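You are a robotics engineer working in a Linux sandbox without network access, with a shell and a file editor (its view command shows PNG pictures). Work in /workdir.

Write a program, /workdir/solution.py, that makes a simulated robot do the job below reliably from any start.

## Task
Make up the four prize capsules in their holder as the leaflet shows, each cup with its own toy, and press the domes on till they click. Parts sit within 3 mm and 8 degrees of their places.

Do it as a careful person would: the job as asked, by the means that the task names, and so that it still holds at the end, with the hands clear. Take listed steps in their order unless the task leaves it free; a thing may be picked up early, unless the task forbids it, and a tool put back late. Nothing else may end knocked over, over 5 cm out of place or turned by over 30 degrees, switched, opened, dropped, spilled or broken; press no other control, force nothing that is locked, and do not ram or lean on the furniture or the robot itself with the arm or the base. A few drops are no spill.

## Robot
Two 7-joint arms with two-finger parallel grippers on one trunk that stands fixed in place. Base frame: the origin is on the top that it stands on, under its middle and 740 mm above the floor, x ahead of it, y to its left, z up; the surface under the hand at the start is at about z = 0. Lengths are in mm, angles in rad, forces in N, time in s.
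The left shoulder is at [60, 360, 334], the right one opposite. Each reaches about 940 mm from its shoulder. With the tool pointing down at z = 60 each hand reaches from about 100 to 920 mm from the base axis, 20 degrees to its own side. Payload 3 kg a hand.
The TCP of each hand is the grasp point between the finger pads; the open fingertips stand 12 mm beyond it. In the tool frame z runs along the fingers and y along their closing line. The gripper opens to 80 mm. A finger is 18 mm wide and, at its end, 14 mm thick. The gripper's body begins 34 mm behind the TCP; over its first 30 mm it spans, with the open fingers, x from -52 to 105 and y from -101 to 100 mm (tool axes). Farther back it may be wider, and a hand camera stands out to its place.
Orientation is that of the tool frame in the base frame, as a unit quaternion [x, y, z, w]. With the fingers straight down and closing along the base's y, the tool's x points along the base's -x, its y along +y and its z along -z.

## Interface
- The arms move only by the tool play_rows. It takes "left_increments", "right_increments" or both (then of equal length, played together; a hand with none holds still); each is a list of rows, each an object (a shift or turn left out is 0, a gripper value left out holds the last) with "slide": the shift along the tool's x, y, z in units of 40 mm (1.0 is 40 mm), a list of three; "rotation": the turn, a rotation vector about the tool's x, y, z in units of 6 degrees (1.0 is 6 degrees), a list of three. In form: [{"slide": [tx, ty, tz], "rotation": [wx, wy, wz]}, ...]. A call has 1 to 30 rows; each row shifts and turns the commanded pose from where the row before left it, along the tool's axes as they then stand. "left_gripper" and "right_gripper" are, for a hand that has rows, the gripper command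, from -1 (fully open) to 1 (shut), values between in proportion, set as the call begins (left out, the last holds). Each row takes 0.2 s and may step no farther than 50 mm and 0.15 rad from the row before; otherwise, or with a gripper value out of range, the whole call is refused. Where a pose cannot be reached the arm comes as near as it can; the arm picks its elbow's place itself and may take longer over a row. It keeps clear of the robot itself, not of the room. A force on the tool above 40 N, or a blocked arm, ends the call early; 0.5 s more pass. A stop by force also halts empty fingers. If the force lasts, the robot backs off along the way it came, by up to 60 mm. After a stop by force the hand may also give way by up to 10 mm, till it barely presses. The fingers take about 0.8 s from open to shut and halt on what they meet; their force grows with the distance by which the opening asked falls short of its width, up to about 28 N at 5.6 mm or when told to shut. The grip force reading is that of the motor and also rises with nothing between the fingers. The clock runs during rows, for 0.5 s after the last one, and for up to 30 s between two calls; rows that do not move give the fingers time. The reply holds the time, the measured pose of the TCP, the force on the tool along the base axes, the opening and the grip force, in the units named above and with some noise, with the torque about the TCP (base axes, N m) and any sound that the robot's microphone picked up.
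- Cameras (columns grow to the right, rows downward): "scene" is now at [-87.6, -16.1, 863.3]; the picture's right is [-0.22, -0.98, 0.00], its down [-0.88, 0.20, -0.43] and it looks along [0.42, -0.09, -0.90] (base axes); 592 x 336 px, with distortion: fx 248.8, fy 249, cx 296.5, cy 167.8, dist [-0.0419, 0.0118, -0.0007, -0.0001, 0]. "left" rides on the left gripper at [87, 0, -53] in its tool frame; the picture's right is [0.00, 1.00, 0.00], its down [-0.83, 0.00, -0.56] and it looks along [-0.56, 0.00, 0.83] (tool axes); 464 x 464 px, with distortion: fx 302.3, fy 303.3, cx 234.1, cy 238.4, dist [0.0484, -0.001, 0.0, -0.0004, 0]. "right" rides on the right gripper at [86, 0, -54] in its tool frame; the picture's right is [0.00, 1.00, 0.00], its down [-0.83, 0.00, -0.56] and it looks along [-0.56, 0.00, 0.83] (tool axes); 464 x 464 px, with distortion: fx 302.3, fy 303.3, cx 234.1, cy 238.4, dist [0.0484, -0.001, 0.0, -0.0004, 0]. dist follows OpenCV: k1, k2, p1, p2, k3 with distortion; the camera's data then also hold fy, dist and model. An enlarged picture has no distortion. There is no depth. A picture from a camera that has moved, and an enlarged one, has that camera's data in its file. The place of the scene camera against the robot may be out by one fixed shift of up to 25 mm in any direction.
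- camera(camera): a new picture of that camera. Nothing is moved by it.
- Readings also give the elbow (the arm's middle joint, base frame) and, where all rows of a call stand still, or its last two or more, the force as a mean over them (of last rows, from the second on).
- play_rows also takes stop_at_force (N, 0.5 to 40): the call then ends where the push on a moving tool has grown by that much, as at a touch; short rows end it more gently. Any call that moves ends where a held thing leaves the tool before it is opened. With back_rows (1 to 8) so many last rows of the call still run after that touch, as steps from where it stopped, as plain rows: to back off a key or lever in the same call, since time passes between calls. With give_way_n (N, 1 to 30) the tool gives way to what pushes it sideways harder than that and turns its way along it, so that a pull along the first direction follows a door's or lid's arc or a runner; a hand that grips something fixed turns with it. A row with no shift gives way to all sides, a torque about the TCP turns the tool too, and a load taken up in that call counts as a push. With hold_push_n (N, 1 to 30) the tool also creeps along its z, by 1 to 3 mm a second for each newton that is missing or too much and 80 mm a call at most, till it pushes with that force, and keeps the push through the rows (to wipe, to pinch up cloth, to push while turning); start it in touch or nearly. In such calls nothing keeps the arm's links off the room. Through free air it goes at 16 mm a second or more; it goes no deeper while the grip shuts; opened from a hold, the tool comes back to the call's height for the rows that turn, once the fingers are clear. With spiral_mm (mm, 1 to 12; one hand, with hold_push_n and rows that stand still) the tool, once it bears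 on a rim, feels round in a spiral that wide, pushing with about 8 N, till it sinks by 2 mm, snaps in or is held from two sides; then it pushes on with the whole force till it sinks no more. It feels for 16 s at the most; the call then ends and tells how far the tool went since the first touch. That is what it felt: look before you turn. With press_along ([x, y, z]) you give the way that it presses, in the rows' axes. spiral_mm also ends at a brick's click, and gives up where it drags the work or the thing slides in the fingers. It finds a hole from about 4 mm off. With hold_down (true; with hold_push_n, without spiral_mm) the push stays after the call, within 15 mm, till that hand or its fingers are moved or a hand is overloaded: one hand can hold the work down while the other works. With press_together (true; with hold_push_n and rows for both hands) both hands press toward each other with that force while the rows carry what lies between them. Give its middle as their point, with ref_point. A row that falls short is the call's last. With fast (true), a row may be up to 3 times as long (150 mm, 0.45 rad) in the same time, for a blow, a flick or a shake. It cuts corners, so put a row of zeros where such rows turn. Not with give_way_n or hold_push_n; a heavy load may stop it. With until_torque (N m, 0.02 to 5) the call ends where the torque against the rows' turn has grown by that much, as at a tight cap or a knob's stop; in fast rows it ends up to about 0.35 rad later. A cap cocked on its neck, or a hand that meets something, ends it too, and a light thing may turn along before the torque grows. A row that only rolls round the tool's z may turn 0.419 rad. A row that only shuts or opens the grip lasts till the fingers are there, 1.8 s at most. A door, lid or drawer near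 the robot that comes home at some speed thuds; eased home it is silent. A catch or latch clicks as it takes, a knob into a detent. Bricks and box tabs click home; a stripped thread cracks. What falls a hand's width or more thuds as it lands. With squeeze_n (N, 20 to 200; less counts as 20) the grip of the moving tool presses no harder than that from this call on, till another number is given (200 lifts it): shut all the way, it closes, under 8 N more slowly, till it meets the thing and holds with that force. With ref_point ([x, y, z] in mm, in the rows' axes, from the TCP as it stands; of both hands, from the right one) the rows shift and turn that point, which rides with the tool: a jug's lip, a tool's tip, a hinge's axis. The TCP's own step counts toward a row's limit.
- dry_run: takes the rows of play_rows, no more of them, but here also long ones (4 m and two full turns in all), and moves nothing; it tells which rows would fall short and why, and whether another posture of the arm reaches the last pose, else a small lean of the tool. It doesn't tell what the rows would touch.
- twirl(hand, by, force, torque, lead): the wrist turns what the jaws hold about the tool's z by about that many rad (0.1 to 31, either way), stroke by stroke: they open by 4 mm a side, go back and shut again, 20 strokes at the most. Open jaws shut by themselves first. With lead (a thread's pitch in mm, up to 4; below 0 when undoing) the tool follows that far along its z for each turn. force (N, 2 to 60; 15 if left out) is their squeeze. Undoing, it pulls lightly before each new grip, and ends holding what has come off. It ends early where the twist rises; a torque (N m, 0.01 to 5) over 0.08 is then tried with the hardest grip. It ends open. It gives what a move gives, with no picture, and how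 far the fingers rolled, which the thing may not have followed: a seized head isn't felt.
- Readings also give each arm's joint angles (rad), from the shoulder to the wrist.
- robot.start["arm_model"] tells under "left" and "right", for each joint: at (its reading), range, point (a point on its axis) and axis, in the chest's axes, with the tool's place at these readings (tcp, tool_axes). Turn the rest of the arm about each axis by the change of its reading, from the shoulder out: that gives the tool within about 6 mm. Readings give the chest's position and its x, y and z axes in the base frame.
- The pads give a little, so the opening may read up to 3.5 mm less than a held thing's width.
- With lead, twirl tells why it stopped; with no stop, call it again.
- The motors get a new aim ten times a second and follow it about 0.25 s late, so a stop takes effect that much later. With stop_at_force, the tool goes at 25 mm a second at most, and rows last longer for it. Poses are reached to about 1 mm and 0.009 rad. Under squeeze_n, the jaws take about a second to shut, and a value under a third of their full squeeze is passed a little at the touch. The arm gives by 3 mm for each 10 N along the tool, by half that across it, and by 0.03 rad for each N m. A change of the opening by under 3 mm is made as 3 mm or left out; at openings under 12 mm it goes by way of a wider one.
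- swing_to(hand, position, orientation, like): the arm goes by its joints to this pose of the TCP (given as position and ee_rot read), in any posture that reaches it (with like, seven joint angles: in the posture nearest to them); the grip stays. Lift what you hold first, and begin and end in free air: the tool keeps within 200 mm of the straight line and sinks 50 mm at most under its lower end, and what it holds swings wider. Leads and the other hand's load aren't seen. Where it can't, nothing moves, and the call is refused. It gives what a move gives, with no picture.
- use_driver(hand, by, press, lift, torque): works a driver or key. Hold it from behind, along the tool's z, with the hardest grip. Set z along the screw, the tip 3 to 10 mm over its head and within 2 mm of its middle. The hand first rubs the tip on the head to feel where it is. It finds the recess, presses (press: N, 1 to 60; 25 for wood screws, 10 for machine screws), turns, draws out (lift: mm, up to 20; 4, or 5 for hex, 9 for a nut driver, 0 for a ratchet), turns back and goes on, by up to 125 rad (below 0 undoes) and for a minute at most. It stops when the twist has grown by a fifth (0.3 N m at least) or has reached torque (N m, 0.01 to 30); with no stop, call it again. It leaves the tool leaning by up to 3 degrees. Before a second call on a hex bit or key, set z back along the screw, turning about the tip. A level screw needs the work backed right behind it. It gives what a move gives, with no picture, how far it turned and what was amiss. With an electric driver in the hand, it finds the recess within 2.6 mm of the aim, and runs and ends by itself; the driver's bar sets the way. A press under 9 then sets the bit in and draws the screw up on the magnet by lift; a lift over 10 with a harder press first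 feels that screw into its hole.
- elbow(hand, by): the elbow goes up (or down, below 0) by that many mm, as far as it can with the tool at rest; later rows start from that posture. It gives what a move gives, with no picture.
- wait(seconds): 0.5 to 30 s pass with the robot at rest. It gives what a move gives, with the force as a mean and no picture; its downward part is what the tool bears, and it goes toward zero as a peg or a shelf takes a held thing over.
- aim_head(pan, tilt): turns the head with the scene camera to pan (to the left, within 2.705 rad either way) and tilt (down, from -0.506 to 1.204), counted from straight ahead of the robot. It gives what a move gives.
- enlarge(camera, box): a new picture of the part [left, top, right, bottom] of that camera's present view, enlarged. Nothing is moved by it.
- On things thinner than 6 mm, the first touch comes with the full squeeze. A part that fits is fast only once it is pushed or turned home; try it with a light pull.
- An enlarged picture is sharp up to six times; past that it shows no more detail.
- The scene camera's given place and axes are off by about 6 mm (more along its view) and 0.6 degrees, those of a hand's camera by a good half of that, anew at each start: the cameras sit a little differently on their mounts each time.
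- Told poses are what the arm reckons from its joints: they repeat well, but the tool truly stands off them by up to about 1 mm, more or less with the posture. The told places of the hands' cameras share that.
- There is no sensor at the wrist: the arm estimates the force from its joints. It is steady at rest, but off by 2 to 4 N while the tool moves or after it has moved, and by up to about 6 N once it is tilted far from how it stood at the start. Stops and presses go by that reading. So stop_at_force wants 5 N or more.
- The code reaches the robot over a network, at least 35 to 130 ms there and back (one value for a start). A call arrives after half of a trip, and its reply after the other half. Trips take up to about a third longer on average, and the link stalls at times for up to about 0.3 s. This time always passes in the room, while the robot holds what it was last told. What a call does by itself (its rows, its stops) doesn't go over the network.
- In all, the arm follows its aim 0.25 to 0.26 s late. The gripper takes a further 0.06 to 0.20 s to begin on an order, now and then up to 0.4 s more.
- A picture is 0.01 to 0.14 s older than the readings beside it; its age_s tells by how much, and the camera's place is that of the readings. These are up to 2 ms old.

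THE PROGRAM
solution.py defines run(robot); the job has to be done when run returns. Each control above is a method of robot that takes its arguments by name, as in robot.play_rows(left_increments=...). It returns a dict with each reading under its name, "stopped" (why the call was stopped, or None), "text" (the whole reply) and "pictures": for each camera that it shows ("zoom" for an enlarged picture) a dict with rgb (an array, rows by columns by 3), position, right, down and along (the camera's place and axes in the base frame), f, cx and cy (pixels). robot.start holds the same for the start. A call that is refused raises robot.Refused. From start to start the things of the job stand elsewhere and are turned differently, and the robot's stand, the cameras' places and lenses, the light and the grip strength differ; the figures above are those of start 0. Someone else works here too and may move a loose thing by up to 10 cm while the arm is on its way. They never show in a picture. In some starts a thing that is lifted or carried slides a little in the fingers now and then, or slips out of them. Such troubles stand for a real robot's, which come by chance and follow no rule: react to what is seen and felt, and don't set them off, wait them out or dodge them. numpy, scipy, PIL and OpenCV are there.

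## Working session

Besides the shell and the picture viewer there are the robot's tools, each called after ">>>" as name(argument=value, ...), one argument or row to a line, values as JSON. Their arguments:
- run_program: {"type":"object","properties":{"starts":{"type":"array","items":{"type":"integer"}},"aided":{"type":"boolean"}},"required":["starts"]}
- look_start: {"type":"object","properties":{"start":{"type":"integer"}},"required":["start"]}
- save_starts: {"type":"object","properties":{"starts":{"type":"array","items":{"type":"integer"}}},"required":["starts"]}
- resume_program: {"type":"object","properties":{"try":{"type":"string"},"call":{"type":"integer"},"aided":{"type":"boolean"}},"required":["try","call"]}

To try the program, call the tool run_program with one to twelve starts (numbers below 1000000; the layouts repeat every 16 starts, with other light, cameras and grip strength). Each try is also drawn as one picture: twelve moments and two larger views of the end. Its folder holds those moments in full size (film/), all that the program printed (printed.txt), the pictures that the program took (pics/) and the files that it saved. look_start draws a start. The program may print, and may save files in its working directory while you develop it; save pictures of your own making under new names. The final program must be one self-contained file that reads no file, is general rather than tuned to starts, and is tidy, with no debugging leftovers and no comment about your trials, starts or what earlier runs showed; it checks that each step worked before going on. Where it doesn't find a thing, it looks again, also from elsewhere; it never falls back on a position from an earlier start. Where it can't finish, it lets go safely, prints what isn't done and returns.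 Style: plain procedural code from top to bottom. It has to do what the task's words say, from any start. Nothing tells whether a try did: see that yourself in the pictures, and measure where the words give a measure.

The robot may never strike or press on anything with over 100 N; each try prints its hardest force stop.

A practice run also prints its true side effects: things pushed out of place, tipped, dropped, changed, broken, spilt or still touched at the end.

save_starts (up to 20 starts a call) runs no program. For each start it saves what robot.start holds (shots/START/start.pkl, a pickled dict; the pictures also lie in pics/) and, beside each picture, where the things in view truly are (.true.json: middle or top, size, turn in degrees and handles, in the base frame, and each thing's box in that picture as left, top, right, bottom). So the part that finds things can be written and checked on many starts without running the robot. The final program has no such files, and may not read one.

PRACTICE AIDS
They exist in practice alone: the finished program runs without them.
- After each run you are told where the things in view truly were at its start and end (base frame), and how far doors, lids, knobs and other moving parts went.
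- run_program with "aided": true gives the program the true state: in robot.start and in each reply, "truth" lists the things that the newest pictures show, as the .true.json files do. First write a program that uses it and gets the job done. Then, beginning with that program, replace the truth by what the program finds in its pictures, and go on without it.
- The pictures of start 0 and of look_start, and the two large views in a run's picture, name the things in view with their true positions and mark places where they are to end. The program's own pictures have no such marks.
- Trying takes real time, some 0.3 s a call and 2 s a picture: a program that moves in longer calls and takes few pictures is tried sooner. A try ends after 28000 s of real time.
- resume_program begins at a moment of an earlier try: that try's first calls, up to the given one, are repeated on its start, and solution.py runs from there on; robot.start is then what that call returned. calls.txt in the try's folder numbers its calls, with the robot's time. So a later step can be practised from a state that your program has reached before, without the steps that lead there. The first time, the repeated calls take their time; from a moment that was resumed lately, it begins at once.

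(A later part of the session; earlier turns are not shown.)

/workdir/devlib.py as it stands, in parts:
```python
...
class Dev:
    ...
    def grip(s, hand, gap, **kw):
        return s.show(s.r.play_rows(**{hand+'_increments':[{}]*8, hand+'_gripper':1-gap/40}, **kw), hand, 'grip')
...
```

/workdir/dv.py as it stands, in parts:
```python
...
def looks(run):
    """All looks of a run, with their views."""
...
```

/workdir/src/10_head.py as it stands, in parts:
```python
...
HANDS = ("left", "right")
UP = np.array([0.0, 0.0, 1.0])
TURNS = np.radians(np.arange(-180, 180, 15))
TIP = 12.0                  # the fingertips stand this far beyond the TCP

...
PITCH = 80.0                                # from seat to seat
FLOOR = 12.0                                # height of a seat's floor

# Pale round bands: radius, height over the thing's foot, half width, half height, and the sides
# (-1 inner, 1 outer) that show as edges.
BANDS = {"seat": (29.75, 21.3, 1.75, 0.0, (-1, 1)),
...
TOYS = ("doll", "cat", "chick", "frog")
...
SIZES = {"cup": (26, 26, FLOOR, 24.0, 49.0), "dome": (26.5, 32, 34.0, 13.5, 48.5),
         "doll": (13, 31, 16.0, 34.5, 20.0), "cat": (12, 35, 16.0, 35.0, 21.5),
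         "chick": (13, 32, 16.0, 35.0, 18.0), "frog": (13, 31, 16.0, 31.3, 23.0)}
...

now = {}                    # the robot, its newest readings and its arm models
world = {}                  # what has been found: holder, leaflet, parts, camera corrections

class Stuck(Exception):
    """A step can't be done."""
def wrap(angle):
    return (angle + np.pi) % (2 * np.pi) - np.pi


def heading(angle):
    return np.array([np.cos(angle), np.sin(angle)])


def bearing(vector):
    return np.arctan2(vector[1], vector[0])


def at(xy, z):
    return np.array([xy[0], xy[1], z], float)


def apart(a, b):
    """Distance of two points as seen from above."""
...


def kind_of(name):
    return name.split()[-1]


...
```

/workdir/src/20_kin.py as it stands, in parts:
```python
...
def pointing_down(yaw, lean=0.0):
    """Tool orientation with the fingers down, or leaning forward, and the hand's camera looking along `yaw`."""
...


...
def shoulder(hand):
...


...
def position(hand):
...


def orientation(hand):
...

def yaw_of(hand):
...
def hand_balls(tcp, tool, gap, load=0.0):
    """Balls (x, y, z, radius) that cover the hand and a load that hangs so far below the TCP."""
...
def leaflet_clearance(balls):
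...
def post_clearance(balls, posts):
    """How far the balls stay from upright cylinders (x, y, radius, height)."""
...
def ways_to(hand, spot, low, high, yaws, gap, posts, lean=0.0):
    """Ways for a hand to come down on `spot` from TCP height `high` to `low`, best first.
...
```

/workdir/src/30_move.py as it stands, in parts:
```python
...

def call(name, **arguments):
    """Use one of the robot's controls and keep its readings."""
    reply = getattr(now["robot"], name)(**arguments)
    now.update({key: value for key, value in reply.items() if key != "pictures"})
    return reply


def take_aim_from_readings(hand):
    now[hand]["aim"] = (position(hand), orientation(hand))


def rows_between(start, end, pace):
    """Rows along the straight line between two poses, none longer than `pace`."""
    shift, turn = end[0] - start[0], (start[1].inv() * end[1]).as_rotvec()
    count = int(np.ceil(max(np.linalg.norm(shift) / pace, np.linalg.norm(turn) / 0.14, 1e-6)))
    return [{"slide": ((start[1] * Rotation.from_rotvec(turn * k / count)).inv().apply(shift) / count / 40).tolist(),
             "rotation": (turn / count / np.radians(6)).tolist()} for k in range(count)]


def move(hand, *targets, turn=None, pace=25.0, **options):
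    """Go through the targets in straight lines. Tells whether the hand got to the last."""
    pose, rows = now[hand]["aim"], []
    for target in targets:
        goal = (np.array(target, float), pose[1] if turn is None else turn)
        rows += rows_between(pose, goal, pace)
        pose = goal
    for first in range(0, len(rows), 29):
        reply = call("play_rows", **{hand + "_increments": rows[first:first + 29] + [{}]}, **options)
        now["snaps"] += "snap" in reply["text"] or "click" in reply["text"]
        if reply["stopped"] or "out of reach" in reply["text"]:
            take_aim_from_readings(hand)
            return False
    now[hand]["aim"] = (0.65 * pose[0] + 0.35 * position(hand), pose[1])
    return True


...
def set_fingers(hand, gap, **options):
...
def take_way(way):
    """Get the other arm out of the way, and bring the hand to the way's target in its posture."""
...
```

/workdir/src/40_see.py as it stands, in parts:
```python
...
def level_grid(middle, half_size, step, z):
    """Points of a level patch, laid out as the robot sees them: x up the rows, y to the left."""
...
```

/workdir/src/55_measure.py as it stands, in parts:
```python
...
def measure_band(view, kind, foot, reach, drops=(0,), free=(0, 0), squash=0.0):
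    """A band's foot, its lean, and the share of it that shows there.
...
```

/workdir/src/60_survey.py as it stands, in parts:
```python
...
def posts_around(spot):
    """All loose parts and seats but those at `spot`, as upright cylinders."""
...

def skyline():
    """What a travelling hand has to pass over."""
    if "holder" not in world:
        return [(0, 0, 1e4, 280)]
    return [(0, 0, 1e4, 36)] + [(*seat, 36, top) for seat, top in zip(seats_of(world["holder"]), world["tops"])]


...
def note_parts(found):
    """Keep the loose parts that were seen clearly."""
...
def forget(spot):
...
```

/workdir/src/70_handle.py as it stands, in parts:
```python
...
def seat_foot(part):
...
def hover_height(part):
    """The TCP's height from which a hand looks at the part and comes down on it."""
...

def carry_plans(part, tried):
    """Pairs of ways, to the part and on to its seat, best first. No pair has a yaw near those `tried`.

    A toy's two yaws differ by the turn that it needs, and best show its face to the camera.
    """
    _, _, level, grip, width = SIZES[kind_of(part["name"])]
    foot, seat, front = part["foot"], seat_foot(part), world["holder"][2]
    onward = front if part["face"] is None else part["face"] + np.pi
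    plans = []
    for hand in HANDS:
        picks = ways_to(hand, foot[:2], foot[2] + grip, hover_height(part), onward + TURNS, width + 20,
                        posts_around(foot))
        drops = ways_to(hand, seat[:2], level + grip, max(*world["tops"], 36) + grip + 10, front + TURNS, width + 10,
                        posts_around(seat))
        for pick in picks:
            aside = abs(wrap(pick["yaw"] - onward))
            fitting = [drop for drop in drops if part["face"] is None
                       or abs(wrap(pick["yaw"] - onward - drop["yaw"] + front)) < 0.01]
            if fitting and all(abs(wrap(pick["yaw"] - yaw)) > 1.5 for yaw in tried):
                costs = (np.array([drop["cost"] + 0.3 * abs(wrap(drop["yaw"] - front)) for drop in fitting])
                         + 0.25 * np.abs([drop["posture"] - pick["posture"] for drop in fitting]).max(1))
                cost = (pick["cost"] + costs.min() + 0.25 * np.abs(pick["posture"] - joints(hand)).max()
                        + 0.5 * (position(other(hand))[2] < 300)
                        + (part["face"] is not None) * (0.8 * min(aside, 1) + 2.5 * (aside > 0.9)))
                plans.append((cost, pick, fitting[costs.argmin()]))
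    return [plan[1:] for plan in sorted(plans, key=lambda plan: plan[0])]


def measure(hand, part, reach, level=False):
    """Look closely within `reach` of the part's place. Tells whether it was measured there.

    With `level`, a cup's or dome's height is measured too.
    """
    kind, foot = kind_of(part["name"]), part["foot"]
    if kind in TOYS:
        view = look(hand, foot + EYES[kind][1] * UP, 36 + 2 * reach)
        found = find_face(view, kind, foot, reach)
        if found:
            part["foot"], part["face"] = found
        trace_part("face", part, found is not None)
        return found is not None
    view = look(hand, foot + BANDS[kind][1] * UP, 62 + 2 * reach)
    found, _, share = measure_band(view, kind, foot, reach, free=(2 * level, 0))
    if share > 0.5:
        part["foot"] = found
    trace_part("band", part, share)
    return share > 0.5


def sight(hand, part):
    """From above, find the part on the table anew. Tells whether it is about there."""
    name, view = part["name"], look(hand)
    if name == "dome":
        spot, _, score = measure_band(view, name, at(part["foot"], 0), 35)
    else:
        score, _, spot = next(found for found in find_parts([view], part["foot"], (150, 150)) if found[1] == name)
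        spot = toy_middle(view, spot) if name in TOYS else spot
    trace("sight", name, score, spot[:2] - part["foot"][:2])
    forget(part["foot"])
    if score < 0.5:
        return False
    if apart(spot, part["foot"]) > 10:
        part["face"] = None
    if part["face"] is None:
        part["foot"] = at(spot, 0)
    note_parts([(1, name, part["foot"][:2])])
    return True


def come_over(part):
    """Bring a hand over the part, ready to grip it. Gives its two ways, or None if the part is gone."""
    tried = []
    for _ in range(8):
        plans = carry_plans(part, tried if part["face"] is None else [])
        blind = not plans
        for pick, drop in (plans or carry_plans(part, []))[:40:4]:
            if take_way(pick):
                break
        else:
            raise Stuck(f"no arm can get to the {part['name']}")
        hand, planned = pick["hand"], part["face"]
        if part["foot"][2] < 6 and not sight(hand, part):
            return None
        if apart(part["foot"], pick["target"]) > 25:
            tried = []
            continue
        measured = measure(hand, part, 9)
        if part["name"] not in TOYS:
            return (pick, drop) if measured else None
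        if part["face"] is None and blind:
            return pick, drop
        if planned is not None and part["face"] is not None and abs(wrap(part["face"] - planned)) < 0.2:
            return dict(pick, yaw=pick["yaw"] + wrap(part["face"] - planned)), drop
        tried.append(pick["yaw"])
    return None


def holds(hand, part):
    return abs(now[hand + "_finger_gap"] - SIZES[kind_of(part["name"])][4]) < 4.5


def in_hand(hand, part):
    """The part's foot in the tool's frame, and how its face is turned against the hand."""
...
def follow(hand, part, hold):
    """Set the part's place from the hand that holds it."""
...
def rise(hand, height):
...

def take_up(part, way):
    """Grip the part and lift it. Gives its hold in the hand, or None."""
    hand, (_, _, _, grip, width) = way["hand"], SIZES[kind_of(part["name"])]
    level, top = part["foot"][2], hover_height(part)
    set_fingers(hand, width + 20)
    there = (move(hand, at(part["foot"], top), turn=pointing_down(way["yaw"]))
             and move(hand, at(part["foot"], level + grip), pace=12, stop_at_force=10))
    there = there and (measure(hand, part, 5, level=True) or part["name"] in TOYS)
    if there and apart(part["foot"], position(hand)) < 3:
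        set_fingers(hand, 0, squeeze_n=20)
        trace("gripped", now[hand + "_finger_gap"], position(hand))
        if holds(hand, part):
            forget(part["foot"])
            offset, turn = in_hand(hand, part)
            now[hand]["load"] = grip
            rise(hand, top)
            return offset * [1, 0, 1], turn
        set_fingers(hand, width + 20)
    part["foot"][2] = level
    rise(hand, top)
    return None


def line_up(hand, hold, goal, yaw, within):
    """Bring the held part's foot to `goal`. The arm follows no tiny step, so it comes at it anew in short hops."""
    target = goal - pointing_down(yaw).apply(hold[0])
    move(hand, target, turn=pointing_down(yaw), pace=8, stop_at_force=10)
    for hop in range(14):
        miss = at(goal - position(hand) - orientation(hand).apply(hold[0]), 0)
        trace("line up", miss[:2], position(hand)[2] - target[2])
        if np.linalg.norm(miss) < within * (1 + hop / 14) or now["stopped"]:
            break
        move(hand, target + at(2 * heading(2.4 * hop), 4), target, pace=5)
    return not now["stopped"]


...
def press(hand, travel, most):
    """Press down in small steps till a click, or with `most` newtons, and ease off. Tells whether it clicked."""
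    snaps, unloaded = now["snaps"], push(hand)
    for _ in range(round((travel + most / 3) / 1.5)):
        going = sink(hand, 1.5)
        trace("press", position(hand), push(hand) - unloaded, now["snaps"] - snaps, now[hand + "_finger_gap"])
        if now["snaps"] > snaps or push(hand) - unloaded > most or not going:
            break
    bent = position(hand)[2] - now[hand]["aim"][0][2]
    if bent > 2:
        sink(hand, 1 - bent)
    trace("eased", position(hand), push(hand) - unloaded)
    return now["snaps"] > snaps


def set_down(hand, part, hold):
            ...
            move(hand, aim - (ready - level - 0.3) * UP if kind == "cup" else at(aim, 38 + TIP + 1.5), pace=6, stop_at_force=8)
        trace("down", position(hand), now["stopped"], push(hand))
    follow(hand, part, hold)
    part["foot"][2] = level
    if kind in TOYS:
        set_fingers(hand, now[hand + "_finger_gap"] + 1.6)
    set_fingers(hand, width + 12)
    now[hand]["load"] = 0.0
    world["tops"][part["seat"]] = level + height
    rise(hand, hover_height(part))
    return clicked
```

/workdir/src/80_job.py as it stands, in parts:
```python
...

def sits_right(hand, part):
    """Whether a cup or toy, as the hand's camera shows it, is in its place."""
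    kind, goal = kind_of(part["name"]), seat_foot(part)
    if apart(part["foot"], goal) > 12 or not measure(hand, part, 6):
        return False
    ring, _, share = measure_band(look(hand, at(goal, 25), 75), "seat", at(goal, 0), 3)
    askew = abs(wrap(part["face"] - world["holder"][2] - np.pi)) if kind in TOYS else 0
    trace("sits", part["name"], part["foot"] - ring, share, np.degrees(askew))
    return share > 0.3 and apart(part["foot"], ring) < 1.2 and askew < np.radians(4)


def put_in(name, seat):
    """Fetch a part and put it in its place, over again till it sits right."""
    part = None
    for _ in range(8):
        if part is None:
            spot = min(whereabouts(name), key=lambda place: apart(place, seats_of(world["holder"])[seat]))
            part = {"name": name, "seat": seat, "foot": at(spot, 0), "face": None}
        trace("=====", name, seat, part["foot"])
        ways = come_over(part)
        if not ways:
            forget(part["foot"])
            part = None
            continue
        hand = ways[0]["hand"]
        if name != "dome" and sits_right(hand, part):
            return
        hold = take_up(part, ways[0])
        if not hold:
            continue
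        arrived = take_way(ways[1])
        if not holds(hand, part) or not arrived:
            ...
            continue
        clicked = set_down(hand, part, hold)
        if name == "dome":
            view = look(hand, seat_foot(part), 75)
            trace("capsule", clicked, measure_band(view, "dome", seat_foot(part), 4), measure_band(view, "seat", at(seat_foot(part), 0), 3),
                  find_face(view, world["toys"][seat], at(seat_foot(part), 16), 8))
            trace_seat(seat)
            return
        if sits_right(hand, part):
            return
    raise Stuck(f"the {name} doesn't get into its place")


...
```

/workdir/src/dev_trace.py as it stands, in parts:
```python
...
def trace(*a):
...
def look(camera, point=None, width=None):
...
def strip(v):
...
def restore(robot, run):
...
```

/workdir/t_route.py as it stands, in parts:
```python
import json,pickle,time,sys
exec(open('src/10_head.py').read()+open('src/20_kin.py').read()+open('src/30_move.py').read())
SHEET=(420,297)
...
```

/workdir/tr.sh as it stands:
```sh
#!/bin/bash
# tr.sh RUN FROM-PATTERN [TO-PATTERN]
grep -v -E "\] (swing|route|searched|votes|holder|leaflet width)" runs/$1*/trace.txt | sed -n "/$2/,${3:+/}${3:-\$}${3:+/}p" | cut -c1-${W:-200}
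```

```bash
cd /workdir
cat > ed.py <<'E'
path=None; s=None
def edit(p):
    global s,path
    if path: open(path,'w').write(s)
    path=p; s=open(p).read() if p else None
def rep(a,b):
    global s
    assert s.count(a)==1,(s.count(a),a)
    s=s.replace(a,b)
def cut(a,b,new):
    """replace from marker a up to (not including) marker b (None = end)"""
    global s
    i=s.index(a); j=len(s) if b is None else s.index(b,i+1)
    s=s[:i]+new+s[j:]
import atexit; 
E
python3 - <<'E'
from ed import *
edit('src/30_move.py')
cut('def call(','def rows_between','''def take_aim_from_readings(hand):
    now[hand]["aim"] = (position(hand), orientation(hand))


def call(name, **arguments):
    """Use one of the robot's controls and keep its readings."""
    reply = getattr(now["robot"], name)(**arguments)
    now.update({key: value for key, value in reply.items() if key != "pictures"})
    now["clicks"] += "snap" in reply["text"] or "click" in reply["text"]
    if reply["stopped"]:
        trace("STOPPED", name, reply["stopped"])
        for hand in HANDS:
            take_aim_from_readings(hand)
    return reply


''')
rep('''        now["snaps"] += "snap" in reply["text"] or "click" in reply["text"]
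''','')
edit('src/70_handle.py')
cut('def carry_plans','    _, _, level, grip','''def grip_point(part, yaw, lean):
    """Where the TCP is in the grip. A leaning hand keeps its fingertips at the part's axis and off the table."""
    return part["foot"] + at(-10 * lean * heading(yaw), max(SIZES[kind_of(part["name"])][3], 13.5 + 8 * lean))


def carry_plans(part, tried):
    """Pairs of ways, to the part and on to its seat, best first. No pair has a yaw near those `tried`.

    A toy's two yaws differ by the turn that it needs, and best show its face to the camera.
    """
''')
rep('''def measure(hand, part''','''def any_ways(part):
    """Ways to the part with any yaw, or with the hand leaning away from the robot's nearest pillar; best first."""
    foot, gap, posts = part["foot"], SIZES[kind_of(part["name"])][4] + 20, posts_around(part["foot"])
    facing = bearing(min(pillars(), key=lambda pillar: apart(pillar, foot) - pillar[2])[:2] - foot[:2])
    ways = []
    for yaws, lean in [(TURNS, 0)] + [([facing + aside], lean) for aside in (0, -0.35, 0.35) for lean in LEANS]:
        point = grip_point(part, yaws[0], lean)
        for hand in HANDS:
            ways += ways_to(hand, point[:2], point[2], hover_height(part), np.array(yaws), gap, posts, lean)
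    return sorted(ways, key=lambda way: way["cost"] + 4 * way["lean"])


def measure(hand, part''')
cut('def come_over','def holds','''def come_over(part):
    """Bring a hand over the part, ready to grip it. Gives its two ways, or None if it has to be found anew."""
    tried = []
    for _ in range(8):
        plans = carry_plans(part, tried if part["face"] is None else [])
        pick, drop = next((plan for plan in plans[:24:3] if take_way(plan[0])), (None, None))
        if not pick:
            return bring_out(part)
        hand, planned = pick["hand"], part["face"]
        if part["foot"][2] < 6 and not sight(hand, part):
            return None
        if apart(part["foot"], pick["target"]) > 25:
            tried = []
            continue
        measured = measure(hand, part, 9)
        if part["name"] not in TOYS:
            return (pick, drop) if measured else forget(part["foot"])
        if planned is not None and part["face"] is not None and abs(wrap(part["face"] - planned)) < 0.2:
            return dict(pick, yaw=pick["yaw"] + wrap(part["face"] - planned)), drop
        tried.append(pick["yaw"])
    return None


''')
cut('def take_up','def line_up','''def let_go(hand, part):
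    """Open the fingers, at first only a little, so that they don't kick the part, and lift them clear."""
    if part["name"] in TOYS:
        set_fingers(hand, now[hand + "_finger_gap"] + 1.6)
    set_fingers(hand, SIZES[kind_of(part["name"])][4] + 12)
    now[hand]["load"] = 0.0
    rise(hand, hover_height(part))


def take_up(part, way):
    """Grip the part and lift it. Gives its hold in the hand, or None."""
    hand, yaw, lean = way["hand"], way["yaw"], way["lean"]
    level, top, point = part["foot"][2], hover_height(part), grip_point(part, yaw, lean)
    set_fingers(hand, SIZES[kind_of(part["name"])][4] + 20)
    there = move(hand, at(point, top), turn=pointing_down(yaw, lean)) and move(hand, point, pace=12, stop_at_force=10)
    there = there and (lean or measure(hand, part, 5, level=True) or part["name"] in TOYS)
    if there and apart(grip_point(part, yaw, lean), position(hand)) < 3:
        set_fingers(hand, 0, squeeze_n=20)
        trace("gripped", now[hand + "_finger_gap"], position(hand) - point)
        if holds(hand, part):
            forget(part["foot"])
            offset, turn = in_hand(hand, part)
            now[hand]["load"] = point[2] - level
            rise(hand, top)
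            return offset * [1, 0, 1], turn
    part["foot"][2] = level
    let_go(hand, part)
    return None


def free_spots(hand, part):
    """Spots on the table for the held part where a hand has room on all its sides, the nearest first."""
    spots, posts = level_grid((300, 0), (180, 500), 20, 0.0).reshape(-1, 3), posts_around(part["foot"])
    tool = np.tile(orientation(hand).as_matrix(), (len(spots), 1, 1))
    held = hand_balls(spots + position(hand) - part["foot"], tool, 70)
    near, far = (np.column_stack([spots + height * UP, np.full(len(spots), radius)])[:, None]
                 for height, radius in ((10, 48), (80, 120)))
    room = np.minimum.reduce([post_clearance(held, posts + pillars()) - 10, post_clearance(near, posts),
                              post_clearance(far, pillars()), leaflet_clearance(far)])
    return sorted(spots[room > 0], key=lambda spot: apart(spot, part["foot"]))


def put_aside(hand, part, hold):
    """Set the held part on a free spot of the table."""
    follow(hand, part, hold)
    above = position(hand) - part["foot"]
    rise(hand, max(position(hand)[2], above[2] + max(*world["tops"], 36) + 15 + 60 * abs(orientation(hand).apply([1, 0, 0])[2])))
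    for spot in free_spots(hand, part)[:12:3]:
        if holds(hand, part) and move(hand, at(spot + above, position(hand)[2])):
            move(hand, spot + above + 8 * UP, pace=12, stop_at_force=10)
            move(hand, spot + above, pace=5, stop_at_force=8)
            note_parts([(1, part["name"], spot[:2])])
            break
    part["foot"][2] = 0
    let_go(hand, part)


def bring_out(part):
    """Move a part that an upright hand can't take, or can't see from its front, to a free spot."""
    way = next((way for way in any_ways(part)[:30:3] if take_way(way)), None)
    if not way:
        forget(part["foot"])
        raise Stuck(f"no arm can get to the {part['name']}")
    trace("BRING OUT", part, way["hand"], way["lean"], way["own"])
    if sight(way["hand"], part) and apart(grip_point(part, way["yaw"], way["lean"]), way["target"]) < 12:
        measure(way["hand"], part, 9)
        hold = take_up(part, way)
        if hold:
            put_aside(way["hand"], part, hold)


''')
import ed
ed.s=ed.s.replace('now["snaps"]','now["clicks"]').replace('snaps','clicks')
cut('''    if kind in TOYS:
        set_fingers(hand, now[hand + "_finger_gap"] + 1.6)
    set_fingers(hand, width + 12)''',None,'''    world["tops"][part["seat"]] = level + height
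    let_go(hand, part)
    return clicked


def set_right(hand, part, middle):
    """Turn a toy by turning its cup, or else push it to `middle` between half-shut fingers."""
    askew, yaw = wrap(world["holder"][2] + np.pi - part["face"]), yaw_of(hand)
    if abs(askew) > TOLERANCE[1]:
        turn, low, gap = np.clip(askew, -0.7, 0.7), FLOOR + SIZES["cup"][3], SIZES["cup"][4]
    else:
        yaw += wrap(2 * (bearing(middle - part["foot"]) + np.pi / 2 - yaw)) / 2
        turn, low, gap = 0, RIM + TIP + 1.3, NUDGE_GAPS[part["name"]]
    trace("SET RIGHT", part["name"], np.degrees(askew), middle - part["foot"], np.degrees(yaw))
    set_fingers(hand, gap + 22)
    if (move(hand, at(middle, position(hand)[2]), turn=pointing_down(yaw))
            and move(hand, at(middle, low + 10), pace=12, stop_at_force=10) and move(hand, at(middle, low), pace=5, stop_at_force=8)):
        set_fingers(hand, gap + 4)
        set_fingers(hand, 0 if turn else gap)
        trace("nudged", now[hand + "_finger_gap"], position(hand) - middle, now[hand + "_grasp_force"])
        if turn and move(hand, now[hand]["aim"][0], turn=pointing_down(yaw + turn)):
            part["face"] = wrap(part["face"] + turn)
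        set_fingers(hand, now[hand + "_finger_gap"] + 3)
        set_fingers(hand, gap + 12)
    rise(hand, hover_height(part))
''')
edit('src/10_head.py')
rep('''TIP = 12.0 ''','''LEANS = (0.15, 0.3, 0.42, 0.54)
TIP = 12.0 ''')
rep('''FLOOR = 12.0                                # height of a seat's floor
''','''FLOOR = 12.0                                # height of a seat's floor
RIM = 38.0                                  # height of a seated cup's rim
TOLERANCE = (1.3, np.radians(4))            # how far off and askew a part may be left
''')
rep('''
now = {} ''','''
# The opening at which fingers just over the cup's rim centre a toy without squeezing it.
NUDGE_GAPS = {"doll": 22.0, "cat": 23.5, "chick": 20.0, "frog": 22.5}

now = {} ''')
edit('src/60_survey.py')
rep('''def skyline''','''def pillars():
    """The arms' stands and the mast, as upright cylinders."""
    return [(*shoulder(hand)[:2], 103, 400) for hand in HANDS] + [(0, 0, 40, 900)]


def skyline''')
edit('src/80_job.py')
cut('def sits_right','def put_in','''def middle_of_seat(hand, part):
    """The middle of the part's seat as the hand's camera shows it."""
    goal = seat_foot(part)
    ring, _, share = measure_band(look(hand, at(goal, 25), 75), "seat", at(goal, 0), 3)
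    trace("ring", ring - goal, share)
    return at(ring, goal[2]) if share > 0.25 else goal


def sits_right(part, middle):
    askew = abs(wrap(part["face"] - world["holder"][2] - np.pi)) if part["name"] in TOYS else 0
    trace("sits", part["name"], part["foot"] - middle, np.degrees(askew))
    return apart(part["foot"], middle) < TOLERANCE[0] and askew < TOLERANCE[1]


''')
rep('''            forget(part["foot"])
            part = None
            continue
        hand = ways[0]["hand"]
        if name != "dome" and sits_right(hand, part):
            return
''','''            part = None
            continue
        hand = ways[0]["hand"]
        if name != "dome" and apart(part["foot"], seat_foot(part)) < 12:
            middle = middle_of_seat(hand, part)
            if sits_right(part, middle):
                return
            if name in TOYS:
                set_right(hand, part, middle)
                continue
''')
rep('''        if sits_right(hand, part):
            return
    raise''','''        if measure(hand, part, 6) and sits_right(part, middle_of_seat(hand, part)):
            return
    raise''')
rep('snaps=0','clicks=0')
edit(None)
E
./mk.sh
```

```text
(no output)
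```

>>> run_program(
  starts=[0],
  aided=true,
)

```text
start 0: the program ran to its end; ended at 549 s after 409 calls; force stops 0; side effects: none; picture: runs/026_start0/film.png
truly, at the start (base frame, mm): pink capsule cup middle [82.0, 184.0, 13.0], turned 34.0 degrees; toy doll middle [198.0, -45.0, 16.0], turned 23.0 degrees; blue capsule cup middle [312.0, 185.0, 13.0], turned 163.0 degrees; toy cat middle [306.0, 258.0, 18.0], turned 11.0 degrees; orange capsule cup middle [229.0, 289.0, 13.0], turned -108.0 degrees; toy chick middle [118.0, -204.0, 16.0], turned 118.0 degrees; purple capsule cup middle [391.0, 300.0, 13.0], turned -136.0 degrees; toy frog middle [197.0, 8.0, 15.0], turned 126.0 degrees; clear capsule dome middle [216.0, -342.0, 16.0], turned 37.0 degrees; clear capsule dome middle [400.0, -273.0, 16.0], turned 149.0 degrees; clear capsule dome middle [82.0, -117.0, 16.0], turned 34.0 degrees; clear capsule dome middle [193.0, -434.0, 16.0], turned -82.0 degrees; capsule leaflet middle [575.0, 34.0, 133.0], turned -83.0 degrees; gift box leaflet middle [851.0, 280.0, 133.0], turned 90.0 degrees
truly, at the end (base frame, mm): pink capsule cup middle [290.0, 40.0, 25.0], turned -11.0 degrees; toy doll middle [291.0, 39.0, 32.0], turned -91.0 degrees; blue capsule cup middle [289.0, -40.0, 25.0], turned 177.0 degrees; toy cat middle [290.0, -40.0, 34.0], turned -91.0 degrees; orange capsule cup middle [290.0, -120.0, 25.0], turned 162.0 degrees; toy chick middle [289.0, -120.0, 32.0], turned -91.0 degrees; purple capsule cup middle [289.0, -200.0, 25.0], turned -136.0 degrees; toy frog middle [290.0, -200.0, 31.0], turned -90.0 degrees; clear capsule dome middle [289.0, -40.0, 50.0], turned 126.0 degrees; clear capsule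 dome middle [290.0, -120.0, 50.0], turned -167.0 degrees; clear capsule dome middle [290.0, 40.0, 50.0], turned -161.0 degrees; clear capsule dome middle [289.0, -200.0, 50.0], turned 10.0 degrees
```

```bash
cd /workdir && W=190 ./tr.sh 026 "===== frog" | grep -v -E "\] (over|eased)" 
```

```text
[263] ===== frog 3 [193.    7.5   0. ]
[265] sight frog 0.97 [7.24 0.13]
[265] face frog [199.84   8.04   0.  ] 36.2 True | err [2.84 0.04 0.  ] tilt 0 yaw err 0.2
[270] sight frog 0.78 [-2.67 -0.46]
[270] face frog [197.64   7.74   0.  ] 36.4 True | err [ 0.64 -0.26  0.  ] tilt 0 yaw err 0.4
[276] face frog [197.15   7.16   0.  ] 36.3 True | err [ 0.15 -0.84  0.  ] tilt 0 yaw err 0.3
[279] gripped 23.0 [ 0.16 -0.04 -0.1 ]
[284] under [ 0.48  0.89 -4.  ] 0.79
[284] face frog [ 290.86 -199.65   61.3 ] 179.2 True | err [1.86 0.35 0.3 ] tilt 0 yaw err 0.2
[284] held [-0.23  0.15  0.  ] -0.16
[286] line up [ 0.18 -0.37] -0.1
[288] down [ 289.  -199.6   51.5] None -1.2
[293] face frog [ 289.29 -199.53   16.  ] -179.3 True | err [ 1.29 -0.53  0.  ] tilt 0 yaw err 0.7
[293] ring [  0.7    0.06 -16.  ] 0.38
[293] sits frog [-1.17  0.6   0.  ] 0.73
[293] ===== frog 3 [ 289.29 -199.53   16.  ]
[294] face frog [ 289.18 -199.55   16.  ] 180.0 True | err [ 1.18 -0.55  0.  ] tilt 0 yaw err -0.0
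[294] ring [  0.63   0.1  -16.  ] 0.36
[294] sits frog [-1.21  0.55  0.  ] 0.01
[294] SET RIGHT frog -0.01 [ 1.21 -0.55  0.  ] 65.65
[307] nudged 22.8 [ 0.01  0.2  35.2 ] 0.1
[313] ===== frog 3 [ 289.18 -199.55   16.  ]
[315] face frog [ 290.94 -200.1    16.  ] 180.0 True | err [ 0.94 -0.1   0.  ] tilt 0 yaw err -0.0
[315] ring [  0.76   0.18 -16.  ] 0.42
[315] sits frog [ 0.42 -0.1   0.  ] 0.04
[315] ===== dome 0 [  83.5 -118.5    0. ]
[315] refused it found no way there; nothing moved
[321] sight dome 0.84 [-1.15  1.06]
[321] band dome [  82.15 -117.48   -0.  ] None 0.73 | err [ 0.15 -0.48 -0.  ] tilt 0
[327] band dome [  81.59 -117.65   -0.02] None 0.97 | err [-0.41 -0.65 -0.02] tilt 0
[330] gripped 46.8 [ 0.15 -0.02  0.4 ]
[338] line up [-0.07  0.17] 0.29
[338] under [  0.61  -0.22 -22.  ] 0.92
[338] held (3, 0.1) 0.01 [ 0.44  0.11 -0.32] [-0.2   0.07  0.1 ] 0.67
[338] held (3, 0) 0.01 [ 0.51  0.11 -0.37] [-0.    0.    0.13] 0.66
[338] held (0, 0) 0.01 [ 0.11  0.15 -0.  ] [-0.   -0.   -0.03] 0.64
[339] line up [ 0.46 -0.33] -0.51
[340] line up [ 0.46 -0.33] -0.31
[342] line up [ 0.06 -0.03] -0.51
[343] press [290.2  39.7  49.7] 0.0 0 52.1
[344] press [290.4  39.5  49. ] -0.3 0 52.1
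[345] press [290.5  39.4  48.7] 9.3 0 52.1
[346] press [290.4  39.4  47.8] 8.7 1 52.1
[348] down [290.5  39.3  47.8] None 3.9
[352] capsule True (array([290.67,  39.68,  34.  ]), array([0., 0., 0.]), 0.5347222222222222) (array([290.55,  40.12,   0.  ]), array([ 0.,  0., -0.]), 0.4375) None
[352] TRUE [('cup', array([-0.01,  0.19, 25.  ]), -11.0, 0), ('doll', array([ 0.99, -0.81, 32.  ]), -91.0, 0), ('dome', array([-0.01,  0.19, 50.  ]), -161.0, 0)]
[352] ===== dome 1 [ 403.  -274.5    0. ]
[355] sight dome 0.75 [-2.9   0.82]
[355] band dome [ 400.1  -273.68    0.  ] None 0.4 | err [ 0.1  -0.68  0.  ] tilt 0
[355] ===== dome 1 [ 217.  -340.5    0. ]
[360] BRING OUT {'name': 'dome', 'seat': 1, 'foot': array([ 217. , -340.5,    0. ]), 'face': None} left 0.3 21.77
[360] sight dome 0.9 [-0.02 -1.62]
[360] band dome [ 217.01 -342.27   -0.  ] None 0.92 | err [ 1.01 -0.27 -0.  ] tilt 0
[369] gripped 46.3 [0.22 0.1  0.  ]
[383] ===== dome 1 [ 280. -320.    0.]
[388] sight dome 0.81 [-0.31 -0.47]
[388] band dome [ 279.71 -320.63   -0.  ] None 0.78 | err [ 0.71 -0.63 -0.  ] tilt 0
[394] band dome [ 279.59 -321.      0.  ] None 0.97 | err [ 0.59 -1.    0.  ] tilt 0
[396] gripped 46.8 [ 0.19  0.53 -0.2 ]
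[404] line up [-0.07 -0.09] 0.2
[404] under [  0.48  -0.3  -22.  ] 0.9
[404] held (3, 0.1) 0.01 [ 0.32  0.19 -0.24] [ 0.16 -0.01  0.13] 0.69
[404] held (3, 0) 0.01 [ 0.17  0.2  -0.11] [ 0.   -0.    0.07] 0.68
[404] held (0, 0) 0.01 [ 0.04  0.21 -0.  ] [-0.   -0.    0.02] 0.65
[405] line up [ 0.38 -0.36] 0.1
[406] line up [-0.42 -0.26] -0.2
[408] line up [ 0.48 -0.16] -0.5
[409] line up [-0.52  0.14] 0.3
[410] line up [0.48 0.24] 0.2
[411] line up [0.28 0.34] 0.2
[412] line up [-0.12  0.04] 0.3
[414] press [290.2 -40.1  49.1] 0.1 0 51.6
[415] press [290.3 -40.3  48.4] 2.0 0 51.6
[416] press [290.4 -40.6  48.2] 5.3 0 51.6
[417] press [290.7 -40.7  48. ] 9.9 0 51.6
[418] press [290.5 -41.   47.9] 11.9 0 51.6
[419] press [290.5 -41.4  47.7] 14.3 0 51.6
[420] press [290.8 -41.8  46.9] 17.0 0 51.6
[421] press [291.  -41.4  44.7] 15.8 1 51.6
[422] down [290.4 -40.6  44.8] None 3.0
[426] capsule True (array([290.36, -40.27,  34.  ]), array([0., 0., 0.]), 0.5625) (array([290.67, -40.07,   0.  ]), array([-0., -0., -0.]), 0.4791666666666667) None
[426] TRUE [('cup', array([-0.93,  0.19, 25.  ]), 177.0, 0), ('cat', array([ 0.07,  0.19, 34.  ]), -91.0, 0), ('dome', array([-0.93,  0.19, 50.  ]), 126.0, 0)]
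[426] ===== dome 2 [ 194.5 -433.5    0. ]
[437] BRING OUT {'name': 'dome', 'seat': 2, 'foot': array([ 194.5, -433.5,    0. ]), 'face': None} right 0.3 16.99
[437] sight dome 0.92 [-1.82 -0.62]
[437] band dome [ 192.87 -434.24   -0.  ] None 0.7 | err [-0.13 -0.24 -0.  ] tilt 0
[446] gripped 46.6 [-0.13 -0.21 -0.1 ]
[465] ===== dome 2 [ 403.  -274.5    0. ]
[473] sight dome 0.78 [-2.64  0.85]
[473] band dome [ 400.51 -273.81   -0.  ] None 0.6 | err [ 0.51 -0.81 -0.  ] tilt 0
[479] band dome [ 400.5  -274.15   -0.39] None 0.96 | err [ 0.5  -1.15 -0.39] tilt 0
[482] gripped 46.3 [-0.11 -0.09 -0.1 ]
[488] line up [0.64 0.05] 0.01
[488] under [  0.76  -0.09 -22.  ] 0.93
[488] held (3, 0.1) 0.01 [ 0.26  0.15 -0.32] [-0.3  -0.14  0.1 ] 0.64
[488] held (3, 0) 0.01 [ 0.73  0.12 -0.71] [-0.    0.    0.25] 0.63
[488] held (0, 0) 0.01 [-0.02  0.19 -0.  ] [-0.   -0.   -0.07] 0.45
[489] line up [0.35 0.04] 0.31
[490] line up [-0.15 -0.06] 0.21
[492] press [ 290.5 -120.    49. ] -0.4 0 51.6
[493] press [ 290.7 -120.3   48.7] 2.6 0 51.6
[494] press [ 290.9 -120.7   48.7] 4.3 0 51.6
[495] press [ 291.1 -121.3   48.5] 8.5 0 51.6
[496] press [ 291.  -121.5   48.4] 10.9 0 51.6
[497] press [ 291.4 -121.8   48.3] 13.1 0 51.6
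[498] press [ 291.4 -121.8   48.1] 17.2 0 51.6
[498] press [ 291.3 -121.5   46.8] 17.6 1 51.6
[500] down [ 290.9 -121.2   47.1] None 4.8
[504] capsule True (array([ 290.69, -120.82,   34.  ]), array([0., 0., 0.]), 0.5833333333333334) (array([ 290.47, -120.15,    0.  ]), array([ 0.,  0., -0.]), 0.5) (array([ 289.85, -121.44,  
[504] TRUE [('cup', array([ 0.16,  0.19, 25.  ]), 162.0, 0), ('chick', array([-0.84,  0.19, 32.  ]), -91.0, 0), ('dome', array([ 0.16,  0.19, 50.  ]), -167.0, 0)]
[504] ===== dome 3 [ 290.5 -481.5    0. ]
[514] sight dome 0.85 [-6.24  6.71]
[514] band dome [ 284.24 -475.14   -0.  ] None 0.92 | err [ 0.24 -0.14 -0.  ] tilt 0
[520] band dome [ 283.69 -475.35   -0.28] None 0.97 | err [-0.31 -0.35 -0.28] tilt 0
[523] gripped 46.3 [-0.44  0.04  0.1 ]
[529] line up [0.27 0.1 ] 0.22
[529] under [ -0.04   0.36 -22.  ] 0.93
[529] held (3, 0.1) 0.01 [ 0.35  0.13 -0.23] [-0.11  0.14  0.1 ] 0.58
[529] held (3, 0) 0.01 [ 0.32  0.14 -0.2 ] [-0.   0.   0.1] 0.58
[529] held (0, 0) 0.01 [ 0.11  0.16 -0.  ] [-0.   -0.    0.01] 0.58
[530] line up [0.06 0.17] 0.02
[532] press [ 289.4 -199.9   49.8] -0.3 0 51.6
[533] press [ 289.6 -200.    48.9] 2.8 0 51.6
[534] press [ 289.8 -200.    48.8] 7.2 0 51.6
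[535] press [ 290.  -200.1   47.6] 11.2 1 51.6
[536] down [ 289.8 -200.2   47.6] None 3.5
[540] capsule True (array([ 289.62, -200.13,   34.  ]), array([0., 0., 0.]), 0.5138888888888888) (array([ 289.91, -199.84,    0.  ]), array([ 0.,  0., -0.]), 0.4305555555555556) None
[540] TRUE [('cup', array([-0.76,  0.19, 25.  ]), -136.0, 0), ('frog', array([ 0.24,  0.19, 31.  ]), -90.0, 0), ('dome', array([-0.76,  0.19, 50.  ]), 10.0, 0)]
```

```bash
cd /workdir && ls runs/026_start0 && cat > sm.py <<'E'
import sys,glob,re
import numpy as np
for r in sorted(sum([glob.glob(f'runs/{a}*') for a in sys.argv[1:]],[])):
    print('##',r, open(r+'/printed.txt').read()[-300:].strip())
    last=None; out=[]; errs=[]
    for l in open(r+'/trace.txt'):
        l=l.rstrip(); w=l.split('] ',1)[1] if '] ' in l else l
        nums=lambda s:[float(x) for x in re.findall(r'-?\d+\.?\d*(?:e-?\d+)?',s)]
        if w.startswith('====='):
            k=w.split('[')[0]
            if k==last: out.append(l[:70])
            last=k
        elif re.match(r'STOPPED|refused|LOST|SET RIGHT|route None|NOTE',w): out.append(l[:150]+'  <'+(last or '')[6:]+'>')
        elif w.startswith('BRING'): out.append(l.split(' ')[0]+' BRING '+(last or '')[6:]+w[w.rindex('}')+1:])
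        elif w.startswith('held ['):
            n=nums(w)
            if max(map(abs,n[:3]))>1.2 or (len(n)>3 and abs(n[3])>4): out.append(l[:150]+'  <'+last[6:]+'>')
        elif w.startswith('held (3, 0.1)'):
            n=nums(w)[3:]
            if max(map(abs,n[:3]))>1.5 or max(map(abs,n[3:5]))>1.5 or n[-1]<0.5: out.append(l[:150]+'  <'+last[6:]+'>')
        elif w.startswith('TRUE'):
            t=re.findall(r"\('(\w+)', array\(\[(.*?)\]\), (.*?), (.*?)\)",w)
            errs.append(' '.join('%s %.1f'%(a[:3],np.hypot(*nums(b)[:2]))+('/%d'%(float(c)+90) if a not in('cup','dome') else '')+(' z%d'%nums(b)[2] if a=='dome' and nums(b)[2]!=50 else '')+(' tilt'+d if d!='0' else '') for a,b,c,d in t))
        elif w.startswith('loose'):
            n=w.count('array')
            if n!=12: out.append(l[:12]+' %d'%n)
        elif w.startswith('capsule False'): out.append(l[:30])
        elif w.startswith('calibrated') and nums(w)[4]<0.8: out.append(l[:150])
    print('\n'.join(out)); print(' | '.join(errs), l.split(' ')[0])
E
python3 sm.py 026
```

```text
calls.txt
film
film.png
looks.pkl
pics
printed.txt
solution.py
trace.txt
## runs/026_start0 
[88] held (3, 0.1) 1.2 [ 1.83 -0.01 -1.02] [-0.54  0.12  1.15] 0.99  <blue cup 1 >
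[293] ===== frog 3 [ 289.29 -199.53   16.  ]
[294] SET RIGHT frog -0.01 [ 1.21 -0.55  0.  ] 65.65  <frog 3 >
[313] ===== frog 3 [ 289.18 -199.55   16.  ]
[315] refused it found no way there; nothing moved  <dome 0 >
[355] ===== dome 1 [ 217.  -340.5    0. ]
[360] BRING dome 1  left 0.3 21.77
[383] ===== dome 1 [ 280. -320.    0.]
[437] BRING dome 2  right 0.3 16.99
[465] ===== dome 2 [ 403.  -274.5    0. ]
cup 0.2 dol 1.3/-1 dom 0.2 | cup 0.9 cat 0.2/-1 dom 0.9 | cup 0.2 chi 0.9/-1 dom 0.2 | cup 0.8 fro 0.3/0 dom 0.8 [549]
```

>>> run_program(
  starts=[1,3,5,14],
  aided=true,
)

```text
start 1: the program ran to its end; ended at 345 s after 252 calls; force stops 0; side effects: none; picture: runs/027_start1/film.png
truly, at the start (base frame, mm): pink capsule cup middle [233.0, 306.0, 13.0], turned 98.0 degrees; toy doll middle [262.0, -239.0, 16.0], turned 16.0 degrees; blue capsule cup middle [210.0, 135.0, 13.0], turned -11.0 degrees; toy cat middle [176.0, -242.0, 18.0], turned 148.0 degrees; orange capsule cup middle [445.0, -29.0, 13.0], turned -89.0 degrees; toy chick middle [367.0, -490.0, 16.0], turned -82.0 degrees; purple capsule cup middle [210.0, -93.0, 13.0], turned 52.0 degrees; toy frog middle [405.0, -182.0, 15.0], turned -104.0 degrees; clear capsule dome middle [428.0, -462.0, 16.0], turned -180.0 degrees; clear capsule dome middle [284.0, -431.0, 16.0], turned 121.0 degrees; clear capsule dome middle [395.0, -591.0, 16.0], turned -163.0 degrees; capsule leaflet middle [619.0, -154.0, 133.0], turned -89.0 degrees; gift box leaflet middle [901.0, 230.0, 133.0], turned 90.0 degrees
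truly, at the end (base frame, mm): pink capsule cup middle [340.0, -10.0, 25.0], turned -7.0 degrees; toy doll middle [340.0, -11.0, 32.0], turned -91.0 degrees; blue capsule cup middle [340.0, -90.0, 25.0], turned -27.0 degrees; toy cat middle [340.0, -90.0, 34.0], turned -90.0 degrees; orange capsule cup middle [340.0, -170.0, 25.0], turned -104.0 degrees; toy chick middle [339.0, -170.0, 32.0], turned -91.0 degrees; purple capsule cup middle [341.0, -249.0, 25.0], turned 78.0 degrees; toy frog middle [340.0, -250.0, 31.0], turned -90.0 degrees; clear capsule dome middle [195.0, -389.0, 16.0], turned -62.0 degrees; clear capsule dome middle [428.0, -462.0, 16.0], turned -180.0 degrees; clear capsule dome middle [284.0, -431.0, 16.0], turned 121.0 degrees; clear capsule dome middle [395.0, -591.0, 16.0], turned -163.0 degrees; capsule leaflet middle [619.0, -154.0, 133.0], turned -89.0 degrees
Not done: no arm can get to the dome

start 3: the program ran to its end; ended at 513 s after 321 calls; force stops 0; side effects: none; picture: runs/027_start3/film.png
truly, at the start (base frame, mm): pink capsule cup middle [180.0, -80.0, 13.0], turned -157.0 degrees; toy doll middle [229.0, 125.0, 16.0], turned 54.0 degrees; blue capsule cup middle [310.0, 155.0, 13.0], turned -140.0 degrees; toy cat middle [235.0, -264.0, 18.0], turned -169.0 degrees; orange capsule cup middle [314.0, 339.0, 13.0], turned 96.0 degrees; toy chick middle [282.0, -512.0, 16.0], turned 133.0 degrees; purple capsule cup middle [444.0, -117.0, 13.0], turned 71.0 degrees; toy frog middle [93.0, 215.0, 15.0], turned -27.0 degrees; clear capsule dome middle [447.0, -353.0, 16.0], turned 132.0 degrees; clear capsule dome middle [273.0, -200.0, 16.0], turned -87.0 degrees; clear capsule dome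 middle [447.0, -255.0, 16.0], turned -158.0 degrees; capsule leaflet middle [632.0, -41.0, 133.0], turned -95.0 degrees
truly, at the end (base frame, mm): pink capsule cup middle [340.0, -9.0, 25.0], turned -128.0 degrees; toy doll middle [341.0, -9.0, 32.0], turned -90.0 degrees; blue capsule cup middle [339.0, -90.0, 25.0], turned -120.0 degrees; toy cat middle [340.0, -90.0, 34.0], turned -90.0 degrees; orange capsule cup middle [339.0, -170.0, 25.0], turned 141.0 degrees; toy chick middle [231.0, -382.0, 12.0], turned 109.0 degrees; purple capsule cup middle [340.0, -250.0, 25.0], turned 70.0 degrees; toy frog middle [93.0, 215.0, 15.0], turned -27.0 degrees; clear capsule dome middle [273.0, -200.0, 16.0], turned -87.0 degrees; clear capsule dome middle [447.0, -255.0, 16.0], turned -158.0 degrees; clear capsule dome middle [130.0, -475.0, 16.0], turned 67.0 degrees
Not done: the chick doesn't get into its place

start 5: the program ran to its end; ended at 597 s after 383 calls; force stops 0; side effects: none; picture: runs/027_start5/film.png
truly, at the start (base frame, mm): pink capsule cup middle [217.0, 192.0, 13.0], turned -25.0 degrees; toy doll middle [441.0, -195.0, 16.0], turned 13.0 degrees; blue capsule cup middle [428.0, 73.0, 13.0], turned -120.0 degrees; toy cat middle [130.0, -204.0, 18.0], turned -153.0 degrees; orange capsule cup middle [318.0, 124.0, 13.0], turned -47.0 degrees; toy chick middle [194.0, -335.0, 16.0], turned 66.0 degrees; purple capsule cup middle [248.0, -148.0, 13.0], turned -75.0 degrees; toy frog middle [439.0, -41.0, 15.0], turned -47.0 degrees; clear capsule dome middle [433.0, -486.0, 16.0], turned 76.0 degrees; clear capsule dome middle [244.0, -263.0, 16.0], turned -140.0 degrees; clear capsule dome middle [442.0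, -336.0, 16.0], turned -108.0 degrees; capsule leaflet middle [621.0, -170.0, 133.0], turned -98.0 degrees
truly, at the end (base frame, mm): pink capsule cup middle [339.0, -110.0, 25.0], turned -71.0 degrees; toy doll middle [339.0, -111.0, 32.0], turned -90.0 degrees; blue capsule cup middle [340.0, -190.0, 25.0], turned -120.0 degrees; toy cat middle [340.0, -190.0, 34.0], turned -89.0 degrees; orange capsule cup middle [341.0, -270.0, 25.0], turned -17.0 degrees; toy chick middle [243.0, -473.0, 12.0], turned -136.0 degrees; purple capsule cup middle [340.0, -349.0, 25.0], turned -90.0 degrees; toy frog middle [439.0, -41.0, 15.0], turned -47.0 degrees; clear capsule dome middle [135.0, -504.0, 16.0], turned 94.0 degrees; clear capsule dome middle [433.0, -486.0, 16.0], turned 76.0 degrees; clear capsule dome middle [244.0, -263.0, 16.0], turned -140.0 degrees; clear capsule dome middle [442.0, -336.0, 16.0], turned -108.0 degrees
Not done: the chick doesn't get into its place

start 14: the program ran to its end; ended at 595 s after 470 calls; force stops 0; side effects: none; picture: runs/027_start14/film.png
truly, at the start (base frame, mm): pink capsule cup middle [434.0, 398.0, 13.0], turned 24.0 degrees; toy doll middle [253.0, 74.0, 16.0], turned 46.0 degrees; blue capsule cup middle [134.0, 115.0, 13.0], turned -17.0 degrees; toy cat middle [421.0, -197.0, 18.0], turned 151.0 degrees; orange capsule cup middle [69.0, 217.0, 13.0], turned -150.0 degrees; toy chick middle [233.0, -138.0, 16.0], turned -104.0 degrees; purple capsule cup middle [471.0, 305.0, 13.0], turned 128.0 degrees; toy frog middle [183.0, -90.0, 15.0], turned -168.0 degrees; clear capsule dome middle [183.0, -209.0, 16.0], turned 71.0 degrees; clear capsule dome middle [275.0, -467.0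, 16.0], turned 178.0 degrees; clear capsule dome middle [434.0, -33.0, 16.0], turned -105.0 degrees; clear capsule dome middle [391.0, -345.0, 16.0], turned -81.0 degrees; capsule leaflet middle [616.0, 8.0, 133.0], turned -101.0 degrees; gift box leaflet middle [901.0, 330.0, 133.0], turned 90.0 degrees
truly, at the end (base frame, mm): pink capsule cup middle [340.0, 90.0, 25.0], turned 9.0 degrees; toy doll middle [346.0, 87.0, 32.0], turned -93.0 degrees; blue capsule cup middle [340.0, 9.0, 25.0], turned -47.0 degrees; toy cat middle [340.0, 9.0, 34.0], turned -90.0 degrees; orange capsule cup middle [339.0, -70.0, 25.0], turned 150.0 degrees; toy chick middle [339.0, -70.0, 32.0], turned -91.0 degrees; purple capsule cup middle [340.0, -150.0, 25.0], turned 112.0 degrees; toy frog middle [341.0, -150.0, 31.0], turned -90.0 degrees; clear capsule dome middle [340.0, 9.0, 50.0], turned 131.0 degrees; clear capsule dome middle [278.0, -462.0, 16.0], turned 178.0 degrees; clear capsule dome middle [340.0, 90.0, 50.0], turned 14.0 degrees; clear capsule dome middle [339.0, -70.0, 50.0], turned -7.0 degrees; ice tub middle [170.0, -870.0, 75.0], turned 90.0 degrees
Not done: the dome doesn't get into its place
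```

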